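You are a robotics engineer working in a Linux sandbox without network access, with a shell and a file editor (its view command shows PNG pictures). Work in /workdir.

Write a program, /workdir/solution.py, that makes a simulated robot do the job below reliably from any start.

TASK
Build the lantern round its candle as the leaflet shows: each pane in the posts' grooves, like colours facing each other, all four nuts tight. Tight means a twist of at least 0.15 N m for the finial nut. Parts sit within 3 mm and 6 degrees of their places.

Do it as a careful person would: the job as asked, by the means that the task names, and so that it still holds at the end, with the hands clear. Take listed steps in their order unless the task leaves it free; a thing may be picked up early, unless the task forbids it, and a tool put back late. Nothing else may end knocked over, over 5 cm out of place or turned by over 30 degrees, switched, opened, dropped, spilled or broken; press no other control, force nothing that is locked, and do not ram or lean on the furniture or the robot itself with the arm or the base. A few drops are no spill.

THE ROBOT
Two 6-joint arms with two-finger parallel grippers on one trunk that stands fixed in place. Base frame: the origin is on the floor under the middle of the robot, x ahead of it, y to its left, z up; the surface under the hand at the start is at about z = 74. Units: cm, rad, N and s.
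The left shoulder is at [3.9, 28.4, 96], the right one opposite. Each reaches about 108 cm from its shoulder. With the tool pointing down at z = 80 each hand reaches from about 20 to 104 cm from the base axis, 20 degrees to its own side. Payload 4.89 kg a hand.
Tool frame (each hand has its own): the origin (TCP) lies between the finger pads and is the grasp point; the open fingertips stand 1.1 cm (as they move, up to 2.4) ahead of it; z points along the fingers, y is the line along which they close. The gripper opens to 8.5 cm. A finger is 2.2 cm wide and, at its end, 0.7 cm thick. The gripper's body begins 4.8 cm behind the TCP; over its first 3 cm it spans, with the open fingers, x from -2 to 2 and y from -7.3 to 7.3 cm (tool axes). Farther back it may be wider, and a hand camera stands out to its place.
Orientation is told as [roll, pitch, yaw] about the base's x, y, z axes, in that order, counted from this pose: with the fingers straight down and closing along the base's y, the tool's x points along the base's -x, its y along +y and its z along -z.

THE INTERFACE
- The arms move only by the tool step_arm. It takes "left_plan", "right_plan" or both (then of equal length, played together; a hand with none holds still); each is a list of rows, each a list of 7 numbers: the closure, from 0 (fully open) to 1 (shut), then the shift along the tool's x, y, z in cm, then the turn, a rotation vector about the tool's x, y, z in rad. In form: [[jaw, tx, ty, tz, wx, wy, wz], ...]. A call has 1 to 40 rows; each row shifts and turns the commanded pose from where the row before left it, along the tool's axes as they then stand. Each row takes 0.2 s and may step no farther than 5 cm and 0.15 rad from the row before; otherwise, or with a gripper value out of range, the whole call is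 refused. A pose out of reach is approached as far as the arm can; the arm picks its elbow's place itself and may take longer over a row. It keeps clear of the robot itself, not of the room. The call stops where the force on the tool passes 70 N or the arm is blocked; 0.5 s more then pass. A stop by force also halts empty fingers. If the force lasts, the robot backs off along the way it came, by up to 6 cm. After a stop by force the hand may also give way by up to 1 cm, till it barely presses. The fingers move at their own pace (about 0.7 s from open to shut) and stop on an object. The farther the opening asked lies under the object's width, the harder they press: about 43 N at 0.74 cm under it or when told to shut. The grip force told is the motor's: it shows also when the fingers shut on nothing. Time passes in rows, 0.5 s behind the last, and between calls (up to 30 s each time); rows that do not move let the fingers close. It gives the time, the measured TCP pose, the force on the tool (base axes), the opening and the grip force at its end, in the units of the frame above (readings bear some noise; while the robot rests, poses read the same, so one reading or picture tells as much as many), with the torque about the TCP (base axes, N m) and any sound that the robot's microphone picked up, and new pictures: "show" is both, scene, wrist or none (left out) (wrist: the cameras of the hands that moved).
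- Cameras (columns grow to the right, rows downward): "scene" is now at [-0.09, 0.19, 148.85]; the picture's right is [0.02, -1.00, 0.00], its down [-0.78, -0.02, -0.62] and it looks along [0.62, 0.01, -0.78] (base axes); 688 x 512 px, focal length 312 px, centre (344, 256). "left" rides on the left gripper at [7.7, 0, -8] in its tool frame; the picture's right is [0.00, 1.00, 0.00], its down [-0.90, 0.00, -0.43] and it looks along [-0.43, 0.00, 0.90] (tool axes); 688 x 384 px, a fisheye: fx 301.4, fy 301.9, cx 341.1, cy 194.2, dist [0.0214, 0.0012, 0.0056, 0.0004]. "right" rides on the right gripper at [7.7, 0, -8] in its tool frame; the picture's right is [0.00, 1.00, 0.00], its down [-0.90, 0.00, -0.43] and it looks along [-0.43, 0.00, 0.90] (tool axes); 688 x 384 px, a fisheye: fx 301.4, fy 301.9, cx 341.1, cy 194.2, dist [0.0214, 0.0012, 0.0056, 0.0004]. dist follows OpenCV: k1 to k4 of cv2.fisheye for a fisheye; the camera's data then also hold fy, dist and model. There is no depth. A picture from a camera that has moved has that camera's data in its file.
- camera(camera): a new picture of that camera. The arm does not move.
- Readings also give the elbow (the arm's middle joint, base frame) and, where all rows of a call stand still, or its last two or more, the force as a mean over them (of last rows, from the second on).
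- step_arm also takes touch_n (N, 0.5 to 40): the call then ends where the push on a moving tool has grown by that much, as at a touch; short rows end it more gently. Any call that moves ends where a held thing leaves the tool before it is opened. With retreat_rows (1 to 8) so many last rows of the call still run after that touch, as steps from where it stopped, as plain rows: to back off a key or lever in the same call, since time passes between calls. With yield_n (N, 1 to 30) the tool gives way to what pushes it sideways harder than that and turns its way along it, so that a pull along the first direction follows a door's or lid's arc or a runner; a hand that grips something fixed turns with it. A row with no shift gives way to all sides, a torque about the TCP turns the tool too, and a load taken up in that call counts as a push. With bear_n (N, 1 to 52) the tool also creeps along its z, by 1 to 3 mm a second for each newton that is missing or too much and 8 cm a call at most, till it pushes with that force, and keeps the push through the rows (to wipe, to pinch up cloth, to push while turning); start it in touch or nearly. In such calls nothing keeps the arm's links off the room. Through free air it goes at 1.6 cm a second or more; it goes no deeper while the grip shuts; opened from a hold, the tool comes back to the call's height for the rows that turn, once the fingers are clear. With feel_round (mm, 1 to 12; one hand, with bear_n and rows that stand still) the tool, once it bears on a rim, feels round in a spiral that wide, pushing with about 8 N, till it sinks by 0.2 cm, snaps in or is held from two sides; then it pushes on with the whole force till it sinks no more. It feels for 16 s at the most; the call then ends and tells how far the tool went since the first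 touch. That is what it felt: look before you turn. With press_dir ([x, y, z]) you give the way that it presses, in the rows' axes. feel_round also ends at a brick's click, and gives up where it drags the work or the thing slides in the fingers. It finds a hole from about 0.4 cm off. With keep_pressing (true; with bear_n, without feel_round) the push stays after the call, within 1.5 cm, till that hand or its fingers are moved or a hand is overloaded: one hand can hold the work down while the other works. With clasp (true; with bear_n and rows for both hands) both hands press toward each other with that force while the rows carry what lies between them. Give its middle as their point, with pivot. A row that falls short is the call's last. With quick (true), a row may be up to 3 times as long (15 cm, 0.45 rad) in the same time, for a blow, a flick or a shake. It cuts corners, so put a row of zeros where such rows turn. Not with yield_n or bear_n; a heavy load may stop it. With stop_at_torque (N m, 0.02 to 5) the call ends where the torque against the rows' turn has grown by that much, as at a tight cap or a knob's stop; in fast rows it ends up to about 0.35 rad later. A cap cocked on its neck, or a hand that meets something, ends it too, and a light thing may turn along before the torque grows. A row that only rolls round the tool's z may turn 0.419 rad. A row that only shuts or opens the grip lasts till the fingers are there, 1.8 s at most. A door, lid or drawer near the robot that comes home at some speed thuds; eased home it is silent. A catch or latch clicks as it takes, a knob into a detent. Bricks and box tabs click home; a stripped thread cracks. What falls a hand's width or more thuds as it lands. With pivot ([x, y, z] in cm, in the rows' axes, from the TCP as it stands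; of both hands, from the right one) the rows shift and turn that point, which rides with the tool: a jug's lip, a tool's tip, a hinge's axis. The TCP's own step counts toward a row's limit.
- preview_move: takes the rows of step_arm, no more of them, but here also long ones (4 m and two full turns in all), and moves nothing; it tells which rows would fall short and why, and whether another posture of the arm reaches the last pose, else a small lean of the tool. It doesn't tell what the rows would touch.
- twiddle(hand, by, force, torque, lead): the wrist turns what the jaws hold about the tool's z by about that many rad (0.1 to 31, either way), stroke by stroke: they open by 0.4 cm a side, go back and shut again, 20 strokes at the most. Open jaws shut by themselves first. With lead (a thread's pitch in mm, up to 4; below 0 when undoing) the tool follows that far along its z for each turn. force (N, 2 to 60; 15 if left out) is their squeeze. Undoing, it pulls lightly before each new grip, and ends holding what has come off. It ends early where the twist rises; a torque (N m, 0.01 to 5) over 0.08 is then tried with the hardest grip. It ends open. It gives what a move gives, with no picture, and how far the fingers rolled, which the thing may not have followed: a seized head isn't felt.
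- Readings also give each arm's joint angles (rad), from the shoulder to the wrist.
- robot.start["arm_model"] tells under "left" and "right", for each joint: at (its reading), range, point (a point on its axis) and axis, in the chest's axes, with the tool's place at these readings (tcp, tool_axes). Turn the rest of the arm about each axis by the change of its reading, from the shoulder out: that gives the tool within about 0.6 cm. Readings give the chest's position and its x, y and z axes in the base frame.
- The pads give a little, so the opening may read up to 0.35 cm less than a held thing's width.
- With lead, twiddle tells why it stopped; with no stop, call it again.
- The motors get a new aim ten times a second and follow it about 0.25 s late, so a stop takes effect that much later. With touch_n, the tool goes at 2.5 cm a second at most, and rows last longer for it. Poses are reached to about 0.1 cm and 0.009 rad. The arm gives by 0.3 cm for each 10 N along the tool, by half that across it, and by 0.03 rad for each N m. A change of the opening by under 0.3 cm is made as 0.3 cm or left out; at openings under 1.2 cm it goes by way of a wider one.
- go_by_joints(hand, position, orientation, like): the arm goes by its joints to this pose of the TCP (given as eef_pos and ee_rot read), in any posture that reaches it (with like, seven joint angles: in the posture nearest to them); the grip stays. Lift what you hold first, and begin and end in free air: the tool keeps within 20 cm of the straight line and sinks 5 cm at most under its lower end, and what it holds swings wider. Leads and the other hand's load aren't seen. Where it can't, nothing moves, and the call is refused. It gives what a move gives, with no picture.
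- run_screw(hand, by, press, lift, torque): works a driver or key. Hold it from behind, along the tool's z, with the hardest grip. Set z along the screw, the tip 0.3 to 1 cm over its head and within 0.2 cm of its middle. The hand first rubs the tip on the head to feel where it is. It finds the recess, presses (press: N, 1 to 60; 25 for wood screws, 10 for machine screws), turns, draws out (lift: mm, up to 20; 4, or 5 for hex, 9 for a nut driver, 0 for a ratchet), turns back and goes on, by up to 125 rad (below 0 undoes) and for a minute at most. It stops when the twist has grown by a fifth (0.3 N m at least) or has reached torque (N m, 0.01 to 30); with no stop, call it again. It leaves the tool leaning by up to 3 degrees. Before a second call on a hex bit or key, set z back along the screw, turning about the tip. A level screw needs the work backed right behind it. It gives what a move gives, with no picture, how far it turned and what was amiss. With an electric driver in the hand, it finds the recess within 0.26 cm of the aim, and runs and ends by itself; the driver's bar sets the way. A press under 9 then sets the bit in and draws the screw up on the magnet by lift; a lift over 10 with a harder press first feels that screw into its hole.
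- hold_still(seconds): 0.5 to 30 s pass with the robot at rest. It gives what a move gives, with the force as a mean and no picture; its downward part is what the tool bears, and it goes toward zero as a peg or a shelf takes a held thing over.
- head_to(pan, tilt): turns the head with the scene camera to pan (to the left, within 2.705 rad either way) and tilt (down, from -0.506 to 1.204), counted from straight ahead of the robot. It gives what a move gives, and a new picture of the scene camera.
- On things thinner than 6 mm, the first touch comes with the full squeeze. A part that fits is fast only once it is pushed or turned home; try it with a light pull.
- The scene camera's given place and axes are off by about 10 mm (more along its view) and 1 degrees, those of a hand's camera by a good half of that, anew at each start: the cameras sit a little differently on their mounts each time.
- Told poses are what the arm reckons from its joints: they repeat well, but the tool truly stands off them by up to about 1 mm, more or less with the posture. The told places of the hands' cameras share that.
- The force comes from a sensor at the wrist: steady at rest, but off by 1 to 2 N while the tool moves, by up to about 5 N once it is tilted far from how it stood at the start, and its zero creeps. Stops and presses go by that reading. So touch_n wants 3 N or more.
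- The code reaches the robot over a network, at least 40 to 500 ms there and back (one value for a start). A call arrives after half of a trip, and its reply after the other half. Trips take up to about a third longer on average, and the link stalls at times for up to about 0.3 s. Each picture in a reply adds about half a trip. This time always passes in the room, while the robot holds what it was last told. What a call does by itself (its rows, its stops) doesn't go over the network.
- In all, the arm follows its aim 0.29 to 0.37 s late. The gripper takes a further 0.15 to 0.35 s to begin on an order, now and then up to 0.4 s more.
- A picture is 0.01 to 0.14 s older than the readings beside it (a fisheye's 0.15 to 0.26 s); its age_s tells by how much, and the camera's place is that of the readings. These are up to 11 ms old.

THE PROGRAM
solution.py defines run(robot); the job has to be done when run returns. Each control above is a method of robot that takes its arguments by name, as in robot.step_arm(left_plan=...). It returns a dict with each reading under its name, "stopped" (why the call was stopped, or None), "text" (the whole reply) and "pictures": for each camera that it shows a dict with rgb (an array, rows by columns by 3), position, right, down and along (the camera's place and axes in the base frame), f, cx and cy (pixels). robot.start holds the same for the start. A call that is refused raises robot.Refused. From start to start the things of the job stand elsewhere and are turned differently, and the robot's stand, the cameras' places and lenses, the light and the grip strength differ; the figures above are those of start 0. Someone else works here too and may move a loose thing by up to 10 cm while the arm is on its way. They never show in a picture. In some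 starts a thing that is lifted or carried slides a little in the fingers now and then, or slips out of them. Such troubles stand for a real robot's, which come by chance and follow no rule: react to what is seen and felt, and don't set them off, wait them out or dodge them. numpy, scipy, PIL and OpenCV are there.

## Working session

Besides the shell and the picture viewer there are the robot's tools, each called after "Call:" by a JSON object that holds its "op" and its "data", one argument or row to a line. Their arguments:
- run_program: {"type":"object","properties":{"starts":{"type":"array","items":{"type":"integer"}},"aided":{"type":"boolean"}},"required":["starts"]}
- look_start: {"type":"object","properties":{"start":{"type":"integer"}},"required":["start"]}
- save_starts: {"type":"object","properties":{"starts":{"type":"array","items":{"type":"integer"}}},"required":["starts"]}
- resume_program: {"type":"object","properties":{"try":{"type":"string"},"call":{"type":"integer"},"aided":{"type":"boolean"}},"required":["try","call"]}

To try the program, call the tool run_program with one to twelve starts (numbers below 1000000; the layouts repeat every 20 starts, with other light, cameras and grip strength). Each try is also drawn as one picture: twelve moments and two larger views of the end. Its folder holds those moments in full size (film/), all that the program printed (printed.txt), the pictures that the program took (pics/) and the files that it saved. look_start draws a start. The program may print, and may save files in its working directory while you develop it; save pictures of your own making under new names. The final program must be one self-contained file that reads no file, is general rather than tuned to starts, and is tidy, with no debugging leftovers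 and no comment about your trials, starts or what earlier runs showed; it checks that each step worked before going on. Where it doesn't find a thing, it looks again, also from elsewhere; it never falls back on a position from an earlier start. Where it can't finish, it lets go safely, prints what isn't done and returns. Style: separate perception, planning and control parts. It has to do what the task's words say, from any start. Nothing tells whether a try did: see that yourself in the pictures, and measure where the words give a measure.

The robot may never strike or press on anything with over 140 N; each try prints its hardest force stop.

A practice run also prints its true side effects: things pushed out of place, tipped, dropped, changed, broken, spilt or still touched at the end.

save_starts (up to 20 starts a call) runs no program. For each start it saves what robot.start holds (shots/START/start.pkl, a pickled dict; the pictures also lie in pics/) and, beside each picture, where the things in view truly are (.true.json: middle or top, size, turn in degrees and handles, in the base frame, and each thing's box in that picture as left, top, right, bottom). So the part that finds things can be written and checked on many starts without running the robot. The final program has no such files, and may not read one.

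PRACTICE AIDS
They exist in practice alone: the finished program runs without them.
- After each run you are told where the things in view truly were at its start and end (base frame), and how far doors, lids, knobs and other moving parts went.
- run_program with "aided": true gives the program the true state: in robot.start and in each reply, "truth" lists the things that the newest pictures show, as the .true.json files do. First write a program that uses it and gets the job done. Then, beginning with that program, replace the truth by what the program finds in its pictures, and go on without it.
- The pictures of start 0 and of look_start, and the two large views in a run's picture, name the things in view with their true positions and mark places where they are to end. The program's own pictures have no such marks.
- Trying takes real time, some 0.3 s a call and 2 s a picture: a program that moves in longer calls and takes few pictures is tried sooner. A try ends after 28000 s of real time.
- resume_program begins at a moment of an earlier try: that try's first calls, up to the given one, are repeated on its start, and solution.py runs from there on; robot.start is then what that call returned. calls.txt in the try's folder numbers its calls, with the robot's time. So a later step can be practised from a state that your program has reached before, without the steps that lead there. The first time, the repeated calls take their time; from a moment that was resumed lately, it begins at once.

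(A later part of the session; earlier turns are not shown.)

```bash
cd /workdir && cat src/d_plan.py src/d_reach.py; cat t_nut.py; cat m78.py; cat sl.sh
```

```text
from d_reach import *
# =============================================================================
# Planning: the order of work, grips and free ways
# =============================================================================

# The leaflet's steps after the base. Poses count from the base; a post's grooves face its x and y.
SEATS = [
    Thing("candle", pose(BASE_FLOOR * UP)),
    *(Thing("post", upright(at + BASE_FLOOR * UP, (2 + n) * QUARTER)) for n, at in enumerate(corners(ROD_OFFSET))),
    *(Thing("pane", upright(BASE_FLOOR * UP, n * QUARTER) @ pose([0, ROD_OFFSET, 0]), ("violet", "amber")[n % 2])
      for n in (3, 1, 0, 2)),
    Thing("roof", pose((BASE_FLOOR + POST_HEIGHT) * UP)),
    *(Thing("nut", pose(corners(ROD_OFFSET)[n] + (BASE_FLOOR + POST_HEIGHT + ROOF_PLATE) * UP)) for n in (0, 2, 1, 3)),
]


@dataclass(frozen=True)
class Handling:
    contacts: tuple     # heights over the foot at which the pads may bear, the best first
    ahead: float        # how far that is ahead of the TCP
    opening: float      # the opening for closing in
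    width: tuple        # the openings that mean a good hold
    grips: int          # in how many turns the part can be gripped
    turns: int          # in how many turns it fits its seat
    entry: float        # height over the table at which its foot meets the lantern


HANDLING = {
    "candle": Handling((2.7, 4.1), 0.8, 6.5, (3.9, 4.6), 24, 24, RING_TOP),
    "post": Handling((7.9, 9.4), 0.6, 3.6, (1.8, 2.2), 4, 1, ROD_TOP),
    "pane": Handling((9.3,), 0.9, 2.6, (0.15, 0.45), 2, 2, BASE_FLOOR + POST_HEIGHT),
    "roof": Handling((3.1,), 1.3, 5.5, (3.3, 3.8), 8, 4, ROD_TOP),
    "nut": Handling((0.8,), 1.85, 4.2, (2.2, 2.75), 24, 24, ROD_TOP),
}
# The parts that stand by themselves, with contacts and ahead for when they have toppled.
SIDE_GRIPS = {"candle": ((3.3, 2.5), 1.0), "post": ((7.5, 5.5, 9.5, 3.5, 1.5), 2.7), "nut": ((0.7, 1.3), 1.9)}
TILTS, SLANTS = (0.0, 0.2, -0.2, 0.35, -0.35, 0.5, -0.5), (QUARTER / 2, 0.5, 0.2, QUARTER, 1.15, 2.0, 1.5 * QUARTER)
SPARE_REACH, WRIST_RADIUS, MOST_LEAN, NEAREST_SPOT = 0.6, 6.0, 0.9, 41.0


def grip_on(contact, ahead, yaw=0.0, tilt=0.0):
    """The tool's pose in the part's frame."""
    return tool_pose(contact * UP, yaw, tilt) @ pose(-ahead * UP)


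def grips_on(thing, tilts):
    """The grips to try on a thing, in groups from the best on. A tilted tool is held higher, to spare its fingertips."""
    handling = HANDLING[thing.kind]
    yaws = 2 * np.pi * np.arange(handling.grips) / handling.grips
    if thing.toppled:
        contacts, ahead = SIDE_GRIPS[thing.kind]
        return [[grip_on(contact, ahead, yaw, side * slant) for yaw in yaws for side in (1, -1)]
                for slant in SLANTS for contact in contacts]
    return [[grip_on(contact + 0.9 * abs(tilt), handling.ahead, yaw, tilt) for yaw in yaws]
            for tilt in tilts for contact in handling.contacts]


@cache
def hand_skin(opening):
    """Points on the gripper and its camera, in the tool frame."""
    tip, half = fingertip(opening), opening / 2
    solids = [block(2.0, 7.3, 4.5, (0, 0, -9.2)), cylinder(3.9, 8, (0, 0, -17.2)),
              block(1.3, 2.2, 4.6, (-4.3, 0, -12.3)), block(1.75, 2.0, 3.8, (8.05, 0, -11.6))]
    for side in (-1, 1):
        solids += [block(1.1, 0.68, 3.8, (0, side * (half + 0.68), tip - 3.8)),
                   block(1.75, 1.6, tip + 0.9, (0, side * (half + 1.6), -4.7)),
                   block(1.75, 0.7, 1.5, (0, side * (half + 3.9), -4.7))]
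    return np.concatenate([solid.skin(0.9) for solid in solids])


def load_skin(held):
    return np.concatenate([solid.skin(0.9) for solid in held.solids])


def safe_height(things, tool, held=None):
    """The TCP's height at which hand and load pass over everything but the leaflet."""
    tops = [thing.top for thing in things if thing.kind != "leaflet"]
    points = hand_skin(2.0) if held is None else np.concatenate([hand_skin(2.0), load_skin(held)])
    return max(tops) + 1.5 - (points @ tool[2, :3]).min()


def feasible(reach, tool, kind, table):
    """Whether the arm can take this pose, with the pads about level and the hand off the table."""
    return (-tool[2, 2] > np.cos(MOST_LEAN) and abs(tool[2, 1]) < 0.3
            and reach.slack(tool) >= SPARE_REACH and reach.allows(tool)
            and carry_points(tool, hand_skin(HANDLING[kind].width[0]))[:, 2].min() > table + 0.15)


def clearance(reach, tool, held, things):
    """The least room that the hand has on its way between this pose and the safe height."""
    if not feasible(reach, tool, held.kind, table_under(things)):
        return -np.inf
    solids = [solid for thing in things if thing.kind == "leaflet" or gap(thing.pose, tool) < 30 for solid in thing.solids]
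    least, top = 3.0, safe_height(things, tool, held)
    for z in np.linspace(tool[2, 3], top, 2 + int(max(top - tool[2, 3], 0) / 2.5)):
        frame = reach.within(at_height(tool, z), SPARE_REACH)
        points = hand_skin(HANDLING[held.kind].opening)
        if gap(frame, tool) > 0.01:
            if held.kind not in ROUND:
                return -np.inf
            points = np.concatenate([points, load_skin(held)])
        points, wrist = carry_points(frame, points), np.array(reach.posture(frame)[1:3])
        for solid in solids:
            least = min(least, solid.distance(points).min(), solid.distance(wrist).min() - WRIST_RADIUS)
        if least < 0:
            break
    return least


@dataclass
class Transfer:
    """Which hand takes which thing by which grip to which seat; place is the seat's pose in the turn chosen."""
    side: str
    thing: Thing
    grip: np.ndarray
    seat: Thing
    place: np.ndarray


@dataclass
class Planner:
    """Finds transfers among the things as they stand. Each method gives the best one of its kind, or None."""
    hands: dict             # for each side, the arm's reach and its tool's pose
    base: np.ndarray
    things: list
    table_top: np.ndarray   # spots well within the table's edge
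    margin: float = 0.4     # the room that a hand wants when it picks something up

    def others(self, thing):
        return [other for other in self.things if other is not thing]

    def ways_to_pick(self, thing, grips):
        """For each of the grips that a hand can take on the thing: side, grip and cost."""
        for (side, (reach, now)), grip in product(self.hands.items(), grips):
            pick = thing.pose @ grip
            room = clearance(reach, pick, Thing(thing.kind, inverse(grip)), self.others(thing))
            if room >= self.margin:
                effort = 0.04 * abs(pick[1, 3] - reach.shoulder[1]) + 0.15 * abs(reach.unwound_yaw(pick) - reach.unwound_yaw(now))
                yield side, grip, effort + 3 * abs(pick[2, 1]) - min(room, 2.5) - 0.3 * min(reach.slack(pick), 3)

    def transfer(self, thing, seats, tilts=TILTS):
        """Brings the thing to one of the seats, by the best grip and then in their order."""
        turns = HANDLING[thing.kind].turns
        for grips in grips_on(thing, tilts):
            picks = list(self.ways_to_pick(thing, grips))
            for seat in seats:
                options, rooms = [], {}
                for (side, grip, cost), turn in product(picks, range(turns)):
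                    place = seat.pose @ upright([0, 0, 0], 2 * np.pi * turn / turns)
                    reach, tool = self.hands[side][0], self.base @ place @ grip
                    key = side, *np.round(tool[:3, 1:3].ravel(), 1)
                    if key not in rooms:
                        rooms[key] = clearance(reach, tool, Thing(thing.kind, inverse(grip)), self.others(thing))
                    if rooms[key] > 0.1:
                        effort = (0.1 * abs(reach.unwound_yaw(tool) - reach.unwound_yaw(thing.pose @ grip))
                                  + 0.05 * gap(tool @ NOMINAL_MOUNT, self.base) - min(rooms[key], 1.5))
                        options.append((cost + effort, Transfer(side, thing, grip, seat, place)))
                if options:
                    return min(options, key=lambda option: option[0])[1]
        return None

    def assembly(self, thing, seats):
        """Brings the thing to a seat that nothing has fallen on. A nut can only be screwed on with the tool upright."""
        fallen = [solid for other in self.others(thing) if other.toppled for solid in other.solids]
        seats = [seat for seat in seats
                 if all(solid.distance(load_skin(Thing(seat.kind, self.base @ seat.pose))).min() > 0.3 for solid in fallen)]
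        return self.transfer(thing, seats, TILTS[:1] if thing.kind == "nut" else TILTS)

    def open_spots(self, thing, standing=True):
        """Seats for the thing on the table, counted from the base: in the open, and where both hands can reach."""
        shape, spots = SHAPES[thing.kind][0], np.insert(self.table_top[::37], 2, self.base[2, 3], axis=1)
        room = np.min([solid.distance(spots + 0.1 * UP) for other in self.others(thing) for solid in other.solids], 0)
        room = np.minimum(room, np.linalg.norm(spots - self.base[:3, 3], axis=1) - 14) - (not standing) * shape.height / 2
        merit = np.minimum(room, 9) - 0.1 * np.linalg.norm(spots - thing.pose[:3, 3], axis=1)
        handy = [spots[n] for n in np.argsort(-merit) if room[n] > 4 and NEAREST_SPOT < spots[n, 0] < self.base[0, 3]
                 and all(reach.slack(tool_pose(spots[n] + 25 * UP)) > 3 for reach, _ in self.hands.values())][:60:20]
        if standing:
            places = [upright(spot, turn * QUARTER) for spot in handy for turn in range(1 if thing.kind in ROUND else 4)]
        else:
            places = [lying(spot + (shape.half[0] + shape.radius) * UP, turn * QUARTER) @ pose(-shape.height / 2 * UP)
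                      for spot in handy for turn in (1, 3, 0, 2)]
        return [Thing(thing.kind, inverse(self.base) @ place) for place in places]

    def standing_aside(self, thing):
        """Stands the thing in the open."""
        return self.transfer(thing, self.open_spots(thing)) if thing.kind in SIDE_GRIPS else None

    def laying_aside(self, thing):
        """Lays a toppled thing down in the open, in such a way that it can be stood up from there."""
        rest = replace(self, things=self.others(thing))
        seats = [seat for seat in self.open_spots(thing, standing=False)
                 if rest.standing_aside(Thing(thing.kind, self.base @ seat.pose))]
        return self.transfer(thing, seats)

    def aside(self, thing):
        return self.standing_aside(thing) or (self.laying_aside(thing) if thing.toppled else None)

    def making_room(self, thing):
        """Moves a nut away that stands close to the thing."""
        def distance(nut):
            return min(solid.distance(nut.pose[:3, 3]) for solid in thing.solids)

        nuts = sorted((other for other in self.others(thing) if other.kind == "nut"), key=distance)
        return next(filter(None, (self.aside(nut) for nut in nuts if distance(nut) < 6)), None)

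    def next_step(self, parts, seats):
        """Gets one of the parts nearer to one of the seats. Toppled parts go first."""
        toppled, standing = ([part for part in parts if part.toppled == down] for down in (True, False))
        order = ((self.aside, toppled), (partial(self.assembly, seats=seats), standing), (self.aside, standing),
                 (self.making_room, parts))
        return next(filter(None, (plan(thing) for plan, group in order for thing in group)), None)
from c_measure import *
# =============================================================================
# Planning: what an arm can reach
# =============================================================================


class Reach:
    """The geometry of one arm, elbow up, taken from the robot's own model of it."""

    WRIST_STOP, TIGHTEST_FOLD, TRUNK_ROOM = 2.95, 27.0, 30.0

    def __init__(self, start, side):
        model = start["arm_model"][side]
        points, across = np.array(model["point"]), np.array(model["axis"][1])
        spans = np.diff(points, axis=0)
        lengths = np.linalg.norm(spans - np.outer(spans @ across, across), axis=1)
        self.shoulder = points[0] + start["chest position"]
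        self.offset = (points[5] - points[0]) @ across
        self.span = lengths[2] + lengths[3]
        self.drop = (model["tcp"] - points[5]) @ np.array(model["tool_axes"][2])
        wrist = model["tcp"] - self.drop * np.array(model["tool_axes"][2])
        self.knuckle = np.linalg.norm(wrist - points[5])

    def posture(self, tool):
        """The arm's heading, its wrist's two joints (base frame) and the last joint's angle."""
        wrist = tool[:3, 3] - self.drop * tool[:3, 2]
        x, y, _ = wrist - self.shoulder
        heading = np.arctan2(y, x) - np.arcsin(self.offset / max(np.hypot(x, y), 20))
        out = np.cross(tool[:3, 2], [-np.sin(heading), np.cos(heading), 0])
        out /= np.linalg.norm(out)
        return heading, wrist, wrist - self.knuckle * out, np.arctan2(-out @ tool[:3, 1], -out @ tool[:3, 0])

    def slack(self, tool):
        """How many cm farther the arm could stretch; below zero where the pose is too far away."""
        inner = self.posture(tool)[2]
        return self.span - np.sqrt(max(((inner - self.shoulder) ** 2).sum() - self.offset ** 2, 0))

    def allows(self, tool):
        """Whether the wrist keeps off its stop, the shoulder and the trunk."""
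        _, outer, inner, roll = self.posture(tool)
        return (abs(roll) < self.WRIST_STOP and np.linalg.norm(inner - self.shoulder) > self.TIGHTEST_FOLD
                and np.hypot(*outer[:2]) > self.TRUNK_ROOM)

    def unwound_yaw(self, tool):
        """The tool's yaw, counted so that the last joint needn't pass its stop."""
        heading, _, _, roll = self.posture(tool)
        return heading + roll + wrapped(yaw_of(tool) - heading - roll)

    def upright_tool(self, position, roll):
        """The tool pointing down at this position, with the last joint at this angle."""
        return tool_pose(position, self.posture(tool_pose(position))[0] + roll)

    def within(self, tool, spare=1.5):
        """The pose, drawn toward the shoulder as far as need be."""
        for _ in range(4):
            lack = spare - self.slack(tool)
            if lack <= 0:
                break
            heading = self.posture(tool)[0]
            tool = shifted(tool, -1.05 * lack * np.array([np.cos(heading), np.sin(heading), 0]))
        return tool

    def path(self, start, end, stride):
        """Poses from start to end that ease in and out and stay within reach."""
        yaws = [self.unwound_yaw(frame) for frame in (start, end)]
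        first, last = (rotation([0, 0, -yaw]) @ frame[:3, :3] for yaw, frame in zip(yaws, (start, end)))
        swing, way = rotation_vector(first.T @ last), end[:3, 3] - start[:3, 3]
        spare = min(1.0, self.slack(start), self.slack(end)) - 0.3
        size = max(np.linalg.norm(way) / stride, (abs(yaws[1] - yaws[0]) + np.linalg.norm(swing)) / 0.14)
        for count in range(int(np.ceil(size + 1e-6)), 400):
            steps = np.array([0.35, 0.7, *np.ones(count - 2), 0.7, 0.35] if count > 2 and stride > 1 else np.ones(count))
            frames = [self.within(pose(start[:3, 3] + part * way,
                                       rotation([0, 0, yaws[0] + part * (yaws[1] - yaws[0])])
                                       @ first @ rotation(part * swing)), spare)
                      for part in np.cumsum(steps) / steps.sum()]
            if np.linalg.norm(np.diff([frame[:3, 3] for frame in [start, *frames]], axis=0), axis=1).max() < 4.9:
                break
        return frames
# practice hook: scatters the nuts on purpose before they are needed
_fill=Job.fill; _did=[0]
def _fill2(self,name):
    if name=='nut' and not _did[0]:
        _did[0]=1; st=self.arms['left'].robot.start
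        r=np.random.default_rng(int(abs(st['left_eef_pos'][0])*100+abs(st['right_eef_pos'][1])*1e4))
        nuts=[t for t in self.loose if t.kind=='nut']; base=self.bases['left']
        where=['open','open',['board','rack'][r.integers(2)],['roof','board','rack'][r.integers(3)]]
        for nut,w in zip(nuts,where):
          try:
            tr=self.settle(lambda: self.planner().standing_aside(nut)); arm=self.arms[tr.side]; self.pick_up(tr)
            if w=='open': p=(base@tr.place)[:3,3]+[0,0,7]; tilt=r.choice([.8,1.0,1.2]); yaw=r.uniform(-1,1)*.6
            elif w=='roof': p=carry_points(base,[[-5.2,0,14.9],[0,5.2,14.9],[0,-5.2,14.9]][r.integers(3)]); tilt=0; yaw=0.8
            else:
                T=next(t for t in self.loose if t.kind==w); p=carry_points(T.pose,[r.uniform(-1.5,1.5),r.uniform(-1.5,1.5),0]); p[2]=T.top+3.2; tilt=0; yaw=0
            print('SCATTER',w,p,tilt)
            self.go(arm,arm.reach.within(tool_pose(p,yaw,tilt))); arm.release(4.5); arm.send([arm.STILL]*5); self.rise(arm)
            self.loose.append(Thing('nut',upright([p[0],p[1],self.table])))
          except Setback as e: print('scatter failed',e); self.free_hands()
        self.survey()
    return _fill(self,name)
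Job.fill=_fill2
from m69 import *
from d_plan import *
from m35 import bases
from g_job import ENTRY_SPOTS
def cases(runs=(21,25,26)):
  for run in runs:
    for d in [x[:-8] for x in sorted(glob.glob(f'runs/{run:03d}_start*/log.txt'))]:
      s=int(d.split('start')[1]); L=open(d+'/log.txt').read().split('\n'); B=bases((run,s))
      for i,l in enumerate(L):
        m=re.search(r'\[view (\d+) t=\d+ (hover|line_up|put_on)\]\s+held (\w+) pane',l)
        if not m: continue
        v=lv((run,s),int(m[1]))
        if 'set_down' in v.by or 'slot_in' in v.by or 'put_back' in v.by: continue
        k=0; end=None
        for l2 in L[i+1:]:
            if 'caught at' in l2: k+=1
            elif 'lowered' in l2: end='in'; break
            elif 'putting back' in l2: end='FAIL'; break
            elif re.search(r'held \w+ pane',l2): break
        if end and 70<(v.tool@v.held[1])[2,3]-17<76: yield (run,s,int(m[1])),v,B[v.side],k,end
def rel(v,b):
    h=Thing(*v.held); W=v.tool@h.pose
    f=fit_edges([v],EDGES[h.name],W,(.05,.15,.1,.008,.005,.01),(4,2,1.5,1.5),pivot=9.3*UP)
    v.load=[s.moved(v.tool) for s in h.solids]
    # nominal base under the hover pose
    seat=min((s for s in SEATS if s.kind=='pane'),key=lambda s:gap(b@s.pose,W))
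    goal=min((b@seat.pose@upright([0,0,0],t) for t in (0,np.pi)),key=lambda g:abs(yaw_of(inverse(g)@W)))
    b2=at_height(upright(W[:3,3],yaw_of(W)),goal[2,3])@inverse(goal)@b
    g=fit_lantern([v],b2,SEATS[:5],[],0.2)
    posts=[]
    for sgn in (1,-1):
        T=b2@min((s for s in SEATS if s.kind=='post'),key=lambda s:gap(b2@s.pose,W@pose([5.2*sgn,0,0]))).pose
        p=fit_edges([v],post_edges,T,(.15,.15,0,0,0,.04),(4,2,1.5,1.5)); posts.append((inverse(W)@p.pose)[1,3])
    return W,f,g,(inverse(W)@g.pose@inverse(b)@goal),posts
if __name__=='__main__':
  for key,v,b,k,end in cases():
    W,f,g,G,posts=rel(v,b); D=P(inverse(W)@f.pose); Gp=P(G); cam=np.sign((inverse(W)@v.camera)[0,3])
    sp=ENTRY_SPOTS[k] if end=='in' else (np.nan,np.nan)
    print(key,v.side[0],'cam%+d'%cam,'pane %.2f y %5.2f roll %6.3f yaw %6.3f'%(soundness(f),D[1],D[3],D[5]),'| lant %.2f x %5.2f y %5.2f yaw %6.3f'%(g.share(),Gp[0],Gp[1],Gp[5]),'| posts %5.2f %5.2f'%tuple(posts),'| need y %5.2f yaw %6.3f'%(Gp[1]-D[1],Gp[5]-D[5]),'| n %2d spot %5.2f %5.2f'%(k,*sp))
#!/bin/bash
# short log
sed -e 's/pane \(amber\|violet\) [0-9. -]*; \([0-9.-]*; \)\?//g' -e 's/nut 0\.[0-9]*; //g' "$1" | grep -v "^roof 0\|^board 0\|^rack 0\|^base 0\|stock\|calibration\|stroke\|tighten\|grooves\|lantern:\|resurvey\|^$" | cut -c1-${2:-170}
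```

```bash
cd /workdir && for r in runs/025* runs/026*; do echo "== $r"; grep -E "pane from|caught|located|held .* pane|seated|Looking|lantern:" $r/log.txt | awk '/pane from/{p=1} /roof from/{p=0} p' | head -90 | cut -c1-150 | grep -E "pane from|caught|located|Looking" | awk '{ if ($1=="caught") {n++; s=s" ("substr($3,1,5)","substr($4,1,5)")"} else { if (n) print "      caught x" n; n=0; s=""; print } } END {if (n) print "      caught x" n}' | grep -v located; done
```

```text
== runs/025_start14
   t=402.5 right amber pane from [ 67.504 -23.996] yaw -0.27 tilt 0.0 to [ 5.2 -0.   1.2]
      caught x1
   t=457.2 right amber pane from [ 66.544 -28.014] yaw 2.87 tilt 0.0 to [-5.2  0.   1.2]
   t=500.6 right violet pane from [ 65.503 -31.846] yaw 2.87 tilt 0.0 to [0.  5.2 1.2]
      caught x1
   t=571.9 right violet pane from [ 64.413 -35.578] yaw -0.26 tilt 0.0 to [-0.  -5.2  1.2]
== runs/025_start21
   t=381.9 right amber pane from [ 74.504 -21.216] yaw 0.08 tilt 0.0 to [ 5.2 -0.   1.2]
Looking again: the amber pane doesn't go all the way down.
   t=501.1 right amber pane from [ 74.18  -17.246] yaw 0.08 tilt 0.0 to [ 5.2 -0.   1.2]
   t=547.4 right amber pane from [ 74.277 -21.595] yaw 0.07 tilt 0.0 to [-5.2  0.   1.2]
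   t=588.0 right violet pane from [ 75.115 -29.364] yaw 0.08 tilt 0.0 to [0.  5.2 1.2]
   t=625.4 right violet pane from [ 74.8  -25.34] yaw 0.08 tilt 0.0 to [-0.  -5.2  1.2]
== runs/025_start22
   t=433.8 left amber pane from [76.605 -7.125] yaw -2.85 tilt 0.0 to [ 5.2 -0.   1.2]
   t=478.2 right amber pane from [75.394 -3.333] yaw 0.29 tilt 0.0 to [-5.2  0.   1.2]
Looking again: the amber pane left the right hand.
   t=559.3 right amber pane from [75.358 -3.321] yaw 0.28 tilt 0.0 to [-5.2  0.   1.2]
   t=607.3 right violet pane from [ 78.772 -14.825] yaw 0.28 tilt 0.0 to [-0.  -5.2  1.2]
   t=649.5 right violet pane from [ 77.672 -10.964] yaw 0.28 tilt 0.2 to [0.  5.2 1.2]
Looking again: the nut has slid in the fingers.
== runs/025_start23
   t=404.6 right amber pane from [ 83.902 -18.688] yaw 0.07 tilt 0.0 to [ 5.2 -0.   1.2]
      caught x19
Looking again: the amber pane doesn't go in.
   t=640.3 right amber pane from [ 83.823 -18.73 ] yaw 0.06 tilt 0.0 to [ 5.2 -0.   1.2]
   t=709.9 right amber pane from [ 83.622 -14.704] yaw 0.06 tilt 0.0 to [-5.2  0.   1.2]
      caught x1
   t=784.3 right violet pane from [ 84.406 -26.666] yaw 0.07 tilt 0.0 to [0.  5.2 1.2]
   t=833.2 right violet pane from [ 84.163 -22.677] yaw 0.06 tilt 0.0 to [-0.  -5.2  1.2]
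      caught x2
      caught x2
== runs/025_start25
   t=473.4 right amber pane from [ 79.365 -22.233] yaw 0.5 tilt 0.0 to [ 5.2 -0.   1.2]
      caught x2
   t=549.5 right amber pane from [ 77.429 -18.735] yaw 0.5 tilt 0.0 to [-5.2  0.   1.2]
   t=595.9 right violet pane from [ 83.185 -29.225] yaw 0.5 tilt 0.0 to [0.  5.2 1.2]
      caught x1
   t=662.4 right violet pane from [ 81.273 -25.745] yaw 0.5 tilt 0.0 to [-0.  -5.2  1.2]
== runs/025_start26
   t=514.2 right amber pane from [ 73.371 -19.062] yaw 0.44 tilt 0.0 to [ 5.2 -0.   1.2]
   t=565.7 right amber pane from [ 71.605 -15.468] yaw 0.45 tilt 0.0 to [-5.2  0.   1.2]
   t=612.6 right violet pane from [ 76.821 -26.272] yaw 0.44 tilt 0.0 to [0.  5.2 1.2]
   t=654.4 right violet pane from [ 75.103 -22.632] yaw 0.44 tilt 0.0 to [-0.  -5.2  1.2]
      caught x2
Looking again: the nut left the right hand.
Looking again: the nut left the right hand.
Looking again: the nut left the right hand.
Looking again: the nut isn't where it was seen.
Looking again: the nut isn't where it was seen.
Looking again: the nut isn't where it was seen.
Looking again: the nut isn't where it was seen.
== runs/025_start27
   t=361.7 left amber pane from [81.08  -0.503] yaw -0.09 tilt 0.0 to [ 5.2 -0.   1.2]
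   t=415.8 right amber pane from [80.67 -4.37] yaw -0.09 tilt 0.0 to [-5.2  0.   1.2]
   t=460.6 right violet pane from [80.334 -8.392] yaw -0.09 tilt 0.0 to [-0.  -5.2  1.2]
Looking again: the violet pane has slid in the fingers.
   t=567.2 right violet pane from [ 79.964 -12.373] yaw -0.1 tilt 0.0 to [-0.  -5.2  1.2]
      caught x1
   t=648.6 left violet pane from [79.154 -7.934] yaw -0.09 tilt 0.2 to [0.  5.2 1.2]
Looking again: the violet pane isn't where it was seen.
   t=732.4 left violet pane from [79.12  -7.952] yaw -0.09 tilt 0.2 to [0.  5.2 1.2]
Looking again: the violet pane isn't where it was seen.
Looking again: the violet pane isn't where it was seen.
   t=868.8 left violet pane from [79.116 -7.935] yaw -0.09 tilt 0.2 to [0.  5.2 1.2]
Looking again: the violet pane isn't where it was seen.
Looking again: the violet pane isn't where it was seen.
   t=1016.2 left violet pane from [79.121 -7.936] yaw -0.09 tilt 0.2 to [0.  5.2 1.2]
== runs/025_start28
   t=414.4 right amber pane from [77.814 -6.931] yaw -0.61 tilt 0.0 to [ 5.2 -0.   1.2]
   t=459.0 right amber pane from [ 75.547 -10.249] yaw -0.6 tilt 0.0 to [-5.2  0.   1.2]
   t=513.5 right violet pane from [ 73.302 -13.549] yaw -0.6 tilt 0.0 to [0.  5.2 1.2]
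   t=559.9 right violet pane from [ 71.034 -16.863] yaw -0.61 tilt 0.0 to [-0.  -5.2  1.2]
Looking again: the nut isn't where it was seen.
== runs/026_start14
   t=397.3 right amber pane from [ 67.545 -24.079] yaw -0.27 tilt 0.0 to [ 5.2 -0.   1.2]
   t=459.7 right amber pane from [ 66.488 -27.915] yaw -0.27 tilt 0.0 to [-5.2  0.   1.2]
      caught x11
   t=603.6 right violet pane from [ 65.486 -31.821] yaw 2.87 tilt 0.0 to [0.  5.2 1.2]
      caught x12
   t=758.6 right violet pane from [ 64.417 -35.57 ] yaw -0.27 tilt 0.0 to [-0.  -5.2  1.2]
== runs/026_start25
   t=370.0 right amber pane from [ 79.383 -22.314] yaw 0.5 tilt 0.0 to [ 5.2 -0.   1.2]
      caught x6
   t=491.4 right amber pane from [ 77.427 -18.789] yaw 0.5 tilt 0.0 to [-5.2  0.   1.2]
   t=558.7 right violet pane from [ 83.203 -29.305] yaw 0.5 tilt 0.0 to [0.  5.2 1.2]
   t=619.2 right violet pane from [ 81.282 -25.787] yaw 0.5 tilt 0.0 to [-0.  -5.2  1.2]
      caught x1
Looking again: the nut doesn't come to sit right.
Looking again: the nut isn't where it was seen.
Looking again: the nut doesn't come to sit right.
Looking again: the nut doesn't come to sit right.
Looking again: the nut doesn't come to sit right.
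Looking again: the nut isn't where it was seen.
== runs/026_start28
   t=419.0 right amber pane from [77.821 -6.966] yaw -0.61 tilt 0.0 to [ 5.2 -0.   1.2]
      caught x2
   t=515.7 right amber pane from [ 75.614 -10.161] yaw 2.54 tilt 0.0 to [-5.2  0.   1.2]
   t=588.5 right violet pane from [ 73.316 -13.477] yaw 2.54 tilt 0.0 to [0.  5.2 1.2]
   t=659.2 right violet pane from [ 70.943 -16.902] yaw 2.54 tilt 0.0 to [-0.  -5.2  1.2]
== runs/026_start3
   t=397.0 right amber pane from [ 83.873 -18.718] yaw 0.06 tilt 0.0 to [ 5.2 -0.   1.2]
      caught x22
Looking again: the amber pane doesn't go in.
   t=690.4 right amber pane from [ 83.811 -18.827] yaw 0.07 tilt 0.0 to [ 5.2 -0.   1.2]
      caught x5
   t=821.2 right amber pane from [ 83.64  -14.824] yaw 0.06 tilt 0.0 to [-5.2  0.   1.2]
   t=891.1 right violet pane from [ 84.398 -26.813] yaw 0.07 tilt 0.0 to [0.  5.2 1.2]
   t=955.3 right violet pane from [ 84.11  -22.762] yaw 0.06 tilt 0.0 to [-0.  -5.2  1.2]
      caught x1
```

```bash
cd /workdir && timeout 500 python3 m78.py 2>&1 | tail -70; grep -n "caught" -B8 -A3 runs/026_start3/log.txt | cut -c1-170 | head -75
```

```text
(21, 0, 46) r cam-1 pane 1.00 y  0.01 roll -0.002 yaw -0.003 | lant 0.90 x -0.02 y -0.03 yaw -0.003 | posts -0.02 -0.04 | need y -0.04 yaw  0.000 | n  0 spot  0.00  0.00
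(21, 0, 50) r cam-1 pane 1.00 y  0.02 roll -0.002 yaw -0.002 | lant 0.82 x  0.01 y -0.00 yaw  0.001 | posts  0.03 -0.05 | need y -0.02 yaw  0.003 | n  0 spot  0.00  0.00
(21, 0, 54) r cam-1 pane 0.98 y  0.04 roll -0.001 yaw  0.001 | lant 0.81 x  0.19 y  0.07 yaw  0.004 | posts  0.02  0.07 | need y  0.03 yaw  0.003 | n  0 spot  0.00  0.00
(21, 0, 58) r cam-1 pane 1.00 y  0.02 roll -0.002 yaw -0.002 | lant 0.79 x  0.09 y  0.02 yaw  0.003 | posts  0.04  0.02 | need y  0.00 yaw  0.005 | n  0 spot  0.00  0.00
(21, 15, 46) r cam-1 pane 0.94 y  0.09 roll -0.001 yaw -0.000 | lant 0.89 x  0.06 y  0.01 yaw  0.001 | posts  0.03  0.13 | need y -0.07 yaw  0.001 | n  0 spot  0.00  0.00
(21, 15, 50) r cam-1 pane 0.94 y  0.08 roll -0.001 yaw -0.001 | lant 0.78 x -0.06 y -0.06 yaw  0.004 | posts -0.02 -0.10 | need y -0.14 yaw  0.005 | n  5 spot  0.06 -0.09
(21, 15, 57) r cam-1 pane 0.80 y  0.08 roll -0.000 yaw -0.003 | lant 0.73 x  0.11 y  0.08 yaw -0.012 | posts  0.03  0.20 | need y -0.01 yaw -0.009 | n  0 spot  0.00  0.00
(21, 15, 61) r cam-1 pane 0.81 y  0.10 roll  0.000 yaw -0.001 | lant 0.74 x  0.12 y -0.05 yaw  0.001 | posts -0.05 -0.04 | need y -0.14 yaw  0.001 | n  0 spot  0.00  0.00
(21, 17, 46) r cam-1 pane 1.00 y  0.01 roll -0.005 yaw -0.004 | lant 0.92 x  0.02 y  0.01 yaw -0.010 | posts  0.02  0.08 | need y  0.00 yaw -0.006 | n  1 spot -0.12  0.00
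(21, 17, 53) r cam+1 pane 0.93 y -0.01 roll  0.005 yaw -0.003 | lant 0.85 x -0.11 y  0.03 yaw -0.003 | posts -0.03  0.01 | need y  0.04 yaw  0.000 | n  0 spot  0.00  0.00
(21, 17, 57) r cam+1 pane 0.90 y -0.01 roll  0.005 yaw -0.002 | lant 0.87 x  0.06 y  0.04 yaw -0.001 | posts  0.03 -0.01 | need y  0.06 yaw  0.001 | n  0 spot  0.00  0.00
(21, 17, 61) r cam+1 pane 0.95 y  0.02 roll  0.007 yaw -0.005 | lant 0.82 x  0.05 y  0.00 yaw -0.004 | posts -0.07  0.06 | need y -0.02 yaw  0.001 | n  0 spot  0.00  0.00
(21, 18, 55) l cam-1 pane 1.00 y  0.06 roll  0.004 yaw  0.006 | lant 0.92 x  0.01 y -0.07 yaw  0.003 | posts -0.13 -0.09 | need y -0.13 yaw -0.003 | n  1 spot -0.12  0.00
(21, 18, 62) r cam-1 pane 1.00 y  0.03 roll -0.002 yaw -0.001 | lant 0.82 x  0.09 y -0.16 yaw  0.006 | posts -0.09 -0.20 | need y -0.19 yaw  0.007 | n  0 spot  0.00  0.00
(21, 18, 66) r cam-1 pane 0.93 y  0.03 roll -0.004 yaw  0.002 | lant 0.80 x  0.04 y -0.03 yaw  0.005 | posts -0.07 -0.03 | need y -0.05 yaw  0.003 | n  0 spot  0.00  0.00
(21, 18, 70) r cam-1 pane 0.82 y  0.03 roll -0.003 yaw -0.001 | lant 0.77 x  0.10 y  0.03 yaw -0.004 | posts  0.03  0.08 | need y  0.00 yaw -0.003 | n  1 spot -0.12  0.00
(25, 14, 50) r cam-1 pane 0.96 y -0.00 roll -0.007 yaw -0.003 | lant 0.87 x  0.04 y -0.08 yaw  0.001 | posts -0.07 -0.05 | need y -0.07 yaw  0.004 | n  1 spot -0.12  0.00
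(25, 14, 57) r cam+1 pane 0.97 y  0.01 roll  0.009 yaw -0.003 | lant 0.70 x  0.01 y -0.03 yaw -0.007 | posts -0.00 -0.02 | need y -0.05 yaw -0.005 | n  0 spot  0.00  0.00
(25, 14, 61) r cam+1 pane 0.82 y -0.03 roll  0.006 yaw  0.001 | lant 0.81 x  0.02 y -0.05 yaw  0.000 | posts -0.03 -0.08 | need y -0.02 yaw -0.001 | n  1 spot -0.12  0.00
(25, 14, 68) r cam-1 pane 0.81 y -0.00 roll -0.008 yaw  0.000 | lant 0.68 x  0.12 y -0.07 yaw  0.002 | posts -0.05 -0.02 | need y -0.07 yaw  0.002 | n  0 spot  0.00  0.00
(25, 21, 48) r cam-1 pane 1.00 y  0.01 roll -0.002 yaw -0.001 | lant 0.89 x -0.07 y -0.22 yaw -0.001 | posts -0.19 -0.29 | need y -0.24 yaw -0.000 | n  0 spot  0.00  0.00
(25, 21, 66) r cam-1 pane 1.00 y  0.02 roll -0.002 yaw -0.001 | lant 0.95 x -0.03 y -0.05 yaw -0.003 | posts -0.04 -0.04 | need y -0.06 yaw -0.002 | n  0 spot  0.00  0.00
(25, 21, 71) r cam-1 pane 1.00 y  0.02 roll -0.001 yaw -0.000 | lant 0.83 x  0.08 y -0.01 yaw -0.003 | posts -0.08  0.09 | need y -0.03 yaw -0.003 | n  0 spot  0.00  0.00
(25, 21, 75) r cam-1 pane 1.00 y  0.01 roll -0.002 yaw -0.001 | lant 0.79 x  0.07 y  0.02 yaw -0.003 | posts  0.00 -0.03 | need y  0.00 yaw -0.003 | n  0 spot  0.00  0.00
(25, 21, 79) r cam-1 pane 0.87 y  0.01 roll -0.003 yaw -0.001 | lant 0.77 x -0.01 y -0.01 yaw -0.008 | posts -0.02  0.05 | need y -0.02 yaw -0.008 | n  0 spot  0.00  0.00
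(25, 22, 54) l cam+1 pane 1.00 y  0.01 roll  0.000 yaw  0.000 | lant 0.94 x -0.02 y -0.14 yaw -0.004 | posts -0.13 -0.11 | need y -0.15 yaw -0.005 | n  0 spot  0.00  0.00
(25, 22, 72) r cam-1 pane 1.00 y  0.03 roll -0.002 yaw -0.002 | lant 0.83 x -0.04 y -0.02 yaw -0.003 | posts -0.04  0.03 | need y -0.05 yaw -0.001 | n  0 spot  0.00  0.00
(25, 22, 76) r cam-1 pane 0.96 y  0.03 roll -0.002 yaw -0.003 | lant 0.80 x  0.06 y  0.02 yaw -0.004 | posts  0.00 -0.01 | need y -0.01 yaw -0.001 | n  0 spot  0.00  0.00
(25, 22, 80) r cam-1 pane 1.00 y  0.02 roll -0.003 yaw -0.004 | lant 0.75 x -0.04 y -0.02 yaw -0.002 | posts -0.03  0.09 | need y -0.04 yaw  0.002 | n  0 spot  0.00  0.00
(25, 23, 46) r cam-1 pane 1.00 y -0.02 roll -0.005 yaw -0.004 | lant 0.88 x -0.08 y  0.16 yaw -0.007 | posts  0.08  0.27 | need y  0.18 yaw -0.002 | n 19 spot   nan   nan
(25, 23, 65) r cam-1 pane 1.00 y -0.01 roll -0.004 yaw -0.004 | lant 0.89 x  0.08 y -0.02 yaw  0.005 | posts -0.02  0.02 | need y -0.01 yaw  0.009 | n  0 spot  0.00  0.00
(25, 23, 69) r cam-1 pane 1.00 y -0.03 roll -0.006 yaw -0.004 | lant 0.84 x  0.10 y  0.16 yaw -0.000 | posts  0.25  0.16 | need y  0.18 yaw  0.004 | n  1 spot -0.12  0.00
(25, 23, 76) r cam-1 pane 0.87 y -0.04 roll -0.007 yaw -0.001 | lant 0.75 x -0.01 y -0.00 yaw -0.003 | posts -0.05  0.03 | need y  0.03 yaw -0.002 | n  0 spot  0.00  0.00
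(25, 23, 80) r cam-1 pane 0.95 y -0.03 roll -0.006 yaw  0.000 | lant 0.79 x -0.07 y -0.05 yaw  0.005 | posts -0.05 -0.08 | need y -0.03 yaw  0.005 | n  2 spot  0.12  0.00
(25, 25, 63) r cam-1 pane 1.00 y  0.04 roll  0.001 yaw  0.000 | lant 0.89 x  0.03 y -0.12 yaw -0.003 | posts -0.14 -0.06 | need y -0.16 yaw -0.003 | n  2 spot  0.12  0.00
(25, 25, 71) r cam-1 pane 1.00 y  0.04 roll  0.001 yaw -0.001 | lant 0.80 x  0.02 y  0.01 yaw  0.003 | posts  0.03 -0.11 | need y -0.02 yaw  0.005 | n  0 spot  0.00  0.00
(25, 25, 75) r cam-1 pane 0.83 y  0.03 roll -0.000 yaw -0.002 | lant 0.77 x  0.05 y -0.03 yaw -0.001 | posts -0.01 -0.03 | need y -0.06 yaw  0.001 | n  1 spot -0.12  0.00
(25, 25, 82) r cam-1 pane 0.97 y  0.02 roll -0.003 yaw  0.004 | lant 0.71 x -0.09 y -0.02 yaw -0.004 | posts -0.06  0.06 | need y -0.03 yaw -0.008 | n  0 spot  0.00  0.00
(25, 26, 66) r cam-1 pane 0.90 y  0.04 roll -0.004 yaw  0.001 | lant 0.89 x  0.02 y -0.14 yaw  0.006 | posts -0.03 -0.04 | need y -0.18 yaw  0.005 | n  0 spot  0.00  0.00
(25, 26, 70) r cam-1 pane 0.95 y  0.04 roll -0.005 yaw  0.001 | lant 0.79 x -0.20 y -0.02 yaw  0.009 | posts  0.00 -0.00 | need y -0.06 yaw  0.007 | n  0 spot  0.00  0.00
(25, 26, 74) r cam-1 pane 0.88 y  0.06 roll -0.003 yaw  0.001 | lant 0.75 x  0.06 y  0.02 yaw -0.002 | posts  0.02  0.09 | need y -0.04 yaw -0.003 | n  0 spot  0.00  0.00
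(25, 26, 80) r cam-1 pane 0.96 y  0.06 roll -0.003 yaw  0.001 | lant 0.75 x  0.11 y  0.01 yaw  0.012 | posts  0.10 -0.06 | need y -0.04 yaw  0.011 | n  2 spot  0.12  0.00
(25, 27, 47) l cam-1 pane 1.00 y -0.02 roll  0.001 yaw -0.002 | lant 0.90 x -0.04 y  0.07 yaw -0.008 | posts  0.04  0.11 | need y  0.09 yaw -0.007 | n  0 spot  0.00  0.00
(25, 27, 51) r cam-1 pane 0.92 y  0.09 roll  0.001 yaw  0.002 | lant 0.76 x  0.04 y -0.14 yaw -0.007 | posts -0.17 -0.10 | need y -0.23 yaw -0.009 | n  0 spot  0.00  0.00
(25, 27, 56) r cam-1 pane 0.40 y -0.12 roll -0.011 yaw -0.016 | lant 0.46 x  0.62 y  0.27 yaw  0.065 | posts -0.12 -0.14 | need y  0.40 yaw  0.080 | n  0 spot   nan   nan
(25, 27, 74) r cam-1 pane 0.81 y  0.11 roll  0.006 yaw -0.002 | lant 0.81 x  0.03 y -0.07 yaw -0.003 | posts -0.08 -0.06 | need y -0.18 yaw -0.001 | n  1 spot -0.12  0.00
(25, 28, 46) r cam-1 pane 0.97 y  0.04 roll -0.005 yaw -0.000 | lant 0.93 x  0.02 y -0.08 yaw -0.000 | posts  0.01 -0.12 | need y -0.12 yaw -0.000 | n  0 spot  0.00  0.00
(25, 28, 50) r cam-1 pane 0.92 y  0.03 roll -0.005 yaw -0.001 | lant 0.77 x  0.02 y  0.05 yaw -0.004 | posts  0.02  0.05 | need y  0.02 yaw -0.003 | n  0 spot  0.00  0.00
(25, 28, 54) r cam-1 pane 0.91 y  0.04 roll -0.005 yaw -0.002 | lant 0.80 x -0.04 y -0.10 yaw  0.002 | posts -0.09 -0.03 | need y -0.14 yaw  0.004 | n  0 spot  0.00  0.00
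(25, 28, 58) r cam-1 pane 0.81 y  0.05 roll -0.004 yaw -0.001 | lant 0.75 x  0.03 y  0.02 yaw  0.004 | posts  0.05  0.02 | need y -0.03 yaw  0.005 | n  0 spot  0.00  0.00
(26, 14, 53) r cam-1 pane 0.96 y -0.01 roll -0.006 yaw -0.002 | lant 0.85 x  0.08 y  0.04 yaw -0.002 | posts  0.02  0.09 | need y  0.05 yaw  0.000 | n  0 spot  0.00  0.00
(26, 14, 60) r cam-1 pane 0.94 y  0.01 roll -0.005 yaw  0.000 | lant 0.74 x  0.02 y -0.26 yaw  0.002 | posts -0.10 -0.29 | need y -0.28 yaw  0.001 | n 11 spot -0.24  0.00
(26, 14, 70) r cam+1 pane 0.96 y -0.02 roll  0.005 yaw  0.001 | lant 0.74 x -0.05 y  0.11 yaw  0.003 | posts  0.01  0.09 | need y  0.14 yaw  0.003 | n 12 spot  0.24  0.00
(26, 14, 80) r cam-1 pane 0.87 y -0.03 roll -0.008 yaw  0.001 | lant 0.70 x  0.07 y  0.13 yaw  0.010 | posts  0.18  0.09 | need y  0.16 yaw  0.009 | n  0 spot  0.00  0.00
(26, 25, 49) r cam-1 pane 1.00 y  0.07 roll  0.002 yaw  0.000 | lant 0.90 x -0.01 y -0.05 yaw -0.003 | posts -0.05  0.04 | need y -0.12 yaw -0.003 | n  6 spot  0.06  0.09
(26, 25, 60) r cam-1 pane 1.00 y  0.06 roll  0.001 yaw -0.001 | lant 0.81 x  0.03 y -0.06 yaw -0.000 | posts -0.06 -0.09 | need y -0.12 yaw  0.001 | n  0 spot  0.00  0.00
(26, 25, 67) r cam-1 pane 0.88 y  0.05 roll  0.000 yaw -0.001 | lant 0.76 x -0.01 y -0.11 yaw -0.002 | posts -0.13 -0.10 | need y -0.16 yaw -0.002 | n  0 spot  0.00  0.00
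(26, 25, 74) r cam-1 pane 0.64 y  0.13 roll  0.007 yaw -0.001 | lant 0.74 x  0.02 y -0.08 yaw  0.003 | posts -0.07 -0.08 | need y -0.22 yaw  0.003 | n  1 spot -0.12  0.00
(26, 28, 49) r cam-1 pane 0.96 y  0.05 roll -0.005 yaw  0.001 | lant 0.88 x -0.02 y  0.03 yaw  0.005 | posts  0.04 -0.07 | need y -0.02 yaw  0.005 | n  2 spot  0.12  0.00
(26, 28, 59) r cam+1 pane 0.91 y -0.04 roll  0.005 yaw -0.000 | lant 0.79 x  0.06 y -0.09 yaw  0.002 | posts -0.07 -0.07 | need y -0.04 yaw  0.002 | n  0 spot  0.00  0.00
(26, 28, 66) r cam+1 pane 0.87 y -0.05 roll  0.005 yaw -0.001 | lant 0.78 x -0.16 y -0.03 yaw  0.007 | posts -0.00 -0.04 | need y  0.02 yaw  0.008 | n  0 spot  0.00  0.00
(26, 28, 73) r cam+1 pane 0.90 y -0.05 roll  0.005 yaw -0.001 | lant 0.75 x  0.01 y  0.04 yaw -0.000 | posts -0.05 -0.05 | need y  0.09 yaw  0.001 | n  0 spot  0.00  0.00
(26, 3, 49) r cam-1 pane 0.92 y  0.05 roll -0.003 yaw  0.004 | lant 0.86 x -0.05 y -0.04 yaw  0.001 | posts -0.02  0.06 | need y -0.09 yaw -0.003 | n 19 spot   nan   nan
(26, 3, 68) r cam-1 pane 0.91 y  0.05 roll -0.003 yaw  0.003 | lant 0.84 x  0.01 y -0.02 yaw  0.002 | posts -0.01  0.10 | need y -0.07 yaw -0.001 | n  5 spot  0.06 -0.09
(26, 3, 78) r cam-1 pane 0.92 y  0.04 roll -0.003 yaw  0.003 | lant 0.82 x  0.02 y  0.00 yaw  0.000 | posts -0.00  0.08 | need y -0.04 yaw -0.003 | n  0 spot  0.00  0.00
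(26, 3, 85) r cam-1 pane 0.94 y  0.03 roll -0.004 yaw  0.001 | lant 0.84 x  0.01 y  0.02 yaw -0.004 | posts  0.02  0.05 | need y -0.00 yaw -0.005 | n  0 spot  0.00  0.00
(26, 3, 92) r cam-1 pane 0.81 y  0.03 roll -0.004 yaw  0.001 | lant 0.81 x -0.03 y -0.10 yaw  0.005 | posts -0.05 -0.20 | need y -0.13 yaw  0.004 | n  1 spot -0.12  0.00
53-   [view 43 t=382 confirm]      standing post: 0.93 [ 0.037  0.07   0.    -0.006]
54-      seated [ 0.037  0.07  -0.006]
55-   [view 44 t=397 views_of]      standing amber pane: 1.00 [-0.07   0.249  0.002  0.012]
56-   t=397.0 right amber pane from [ 83.873 -18.718] yaw 0.06 tilt 0.0 to [ 5.2 -0.   1.2]
57-   [view 45 t=402 locate_lantern]   [view 46 t=408 locate_lantern]   [view 47 t=413 locate_lantern]      located right: 1414 0.82 [ 0.018  0.004 -0.004] False
58-   [view 48 t=420 pick_up]      standing amber pane: 1.00 [-0.005 -0.05  -0.003 -0.001]
59-   [view 49 t=435 hover]      held amber pane: 0.92 0.05
60-      lantern: 508 0.86 [ 0.06  -0.011 -0.   ]
61:      caught at 0.0 0.0 11.038423577360419 [ 1.1 -0.7  1.1]
62:      caught at -0.12 0.0 11.058423577360415 [ 0.  -0.2  1.2]
63:      caught at 0.12 0.0 11.038423577360419 [ 0.  -0.1  0.4]
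64:      caught at -0.06 -0.09 11.068335358386832 [ 0.2 -0.5  0.6]
65:      caught at -0.06 0.09 11.038483007100922 [0.4 0.4 0.4]
66:      caught at 0.06 -0.09 11.058306569241978 [-0.1  0.4  0.6]
67:      caught at 0.06 0.09 11.078306569241988 [ 1.  -1.   1.2]
68:      caught at -0.18 -0.09 11.058306569241978 [ 1.2 -0.1  0.8]
69:      caught at -0.18 0.09 10.918306569241977 [ 1.  -1.2  0.4]
70:      caught at 0.18 -0.09 10.918374361105975 [ 0.5 -0.3 -0.1]
71:      caught at 0.18 0.09 11.018374361105984 [ 1.3 -0.1  0.9]
72:      caught at -0.24 0.0 11.068306569241983 [ 0.4 -0.6  1.3]
73:      caught at 0.24 0.0 11.048374361105985 [ 0.5 -0.5  0.8]
74:      caught at 0.0 -0.18 11.078306569241988 [ 0.9 -0.8 -0.3]
75:      caught at 0.0 0.18 11.068306569241983 [ 0.4 -0.2  0. ]
76:      caught at -0.12 -0.18 11.058306569241978 [ 0.3 -0.5  0.7]
77:      caught at -0.12 0.18 11.078306569241988 [0.4 0.1 0.2]
78:      caught at 0.12 -0.18 11.028374361105989 [-0.4 -0.8  0.5]
79:      caught at 0.12 0.18 11.028374361105989 [-0.2 -0.3  0.9]
80-      putting back
81-   [view 50 t=577 hover]      held amber pane: 0.89 0.09
82:      caught at 0.0 0.0 2.620031786810628 [0.5 0.  1. ]
83:      caught at -0.12 0.0 2.6299974425592296 [ 0.7 -0.2  0.4]
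84:      caught at 0.12 0.0 2.620031786810628 [-0.4 -0.4  1. ]
85-      lowered 6 0.04 [ 0.7 -0.4  0.7]
86-Looking again: the amber pane doesn't go in.
87-      resurvey 0.8073353954927088 [-0.036  0.02   0.     0.     0.    -0.002]
--
92-pane violet 0.98 0.5; -0.1; pane violet 0.98 0.0; -0.1; pane amber 0.98 0.2; -0.3; pane amber 0.97 0.3; -0.3; nut 0.79; nut 0.78; nut 0.77; nut 0.77; 
93-      stock [('leaflet', 94.5, 8.5), ('board', 76.8, 21.0), ('rack', 84.2, -21.0), ('roof', 54.0, 12.0), ('violet pane', 84.4, -26.5), ('violet pane', 84.3, -23.0), ('
94-   [view 63 t=690 views_of]      standing amber pane: 0.99 [-0.024 -0.007 -0.007  0.018]
95-   t=690.4 right amber pane from [ 83.811 -18.827] yaw 0.07 tilt 0.0 to [ 5.2 -0.   1.2]
96-   [view 64 t=696 locate_lantern]   [view 65 t=701 locate_lantern]   [view 66 t=707 locate_lantern]      located right: 1418 0.82 [-0.021 -0.022  0.001] True
97-   [view 67 t=714 pick_up]      standing amber pane: 1.00 [ 0.005  0.052  0.003 -0.003]
98-   [view 68 t=729 hover]      held amber pane: 0.90 0.03
99-      lantern: 509 0.84 [0.074 0.023 0.001]
100:      caught at 0.0 0.0 11.028414364139067 [1.  0.  0.6]
101:      caught at -0.12 0.0 10.888423303632663 [0.3 0.1 0.9]
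102:      caught at 0.12 0.0 11.018414364139062 [0.4 0.4 1. ]
103:      caught at -0.06 -0.09 11.018423303632659 [0.7 0.3 0.9]
104:      caught at -0.06 0.09 11.028414364139067 [0.8 0.5 0.5]
105-      lowered 6 0.02 [ 0.7 -0.6  0.2]
106-   [view 69 t=799 locate_lantern]   [view 70 t=804 locate_lantern]   [view 71 t=810 locate_lantern]      located right: 1404 0.79 [-0.013 -0.    -0.002] True
107-   [view 72 t=814 confirm]      standing amber pane: 0.98 [ 0.    -0.106 -0.007  0.003]
--
126-      seated [0.    0.042 0.   ]
127-   [view 87 t=955 views_of]      standing violet pane: 0.98 [-0.132  0.248 -0.002  0.01 ]
128-   t=955.3 right violet pane from [ 84.11  -22.762] yaw 0.06 tilt 0.0 to [-0.  -5.2  1.2]
129-   [view 88 t=960 locate_lantern]   [view 89 t=966 locate_lantern]   [view 90 t=971 locate_lantern]      located right: 1078 0.80 [ 0.02   0.003 -0.   ] False
130-   [view 91 t=979 pick_up]      standing violet pane: 0.84 [ 0.018 -0.145 -0.013  0.001]
131-   [view 92 t=992 hover]      held violet pane: 0.79 0.07
132-      SLID violet pane: 0.79 0.07
133-      lantern: 414 0.87 [0.012 0.013 0.004]
134:      caught at 0.0 0.0 11.037379624284227 [ 0.3 -0.2 -0.2]
135-      lowered 6 0.03 [ 0.4 -0.3  0.6]
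136-   [view 93 t=1032 locate_lantern]   [view 94 t=1038 locate_lantern]   [view 95 t=1044 locate_lantern]      located right: 1079 0.74 [-0.008 -0.012 -0.   ] True
137-   [view 96 t=1046 confirm]      standing violet pane: 0.96 [-0.     0.008  0.004  0.003]
```

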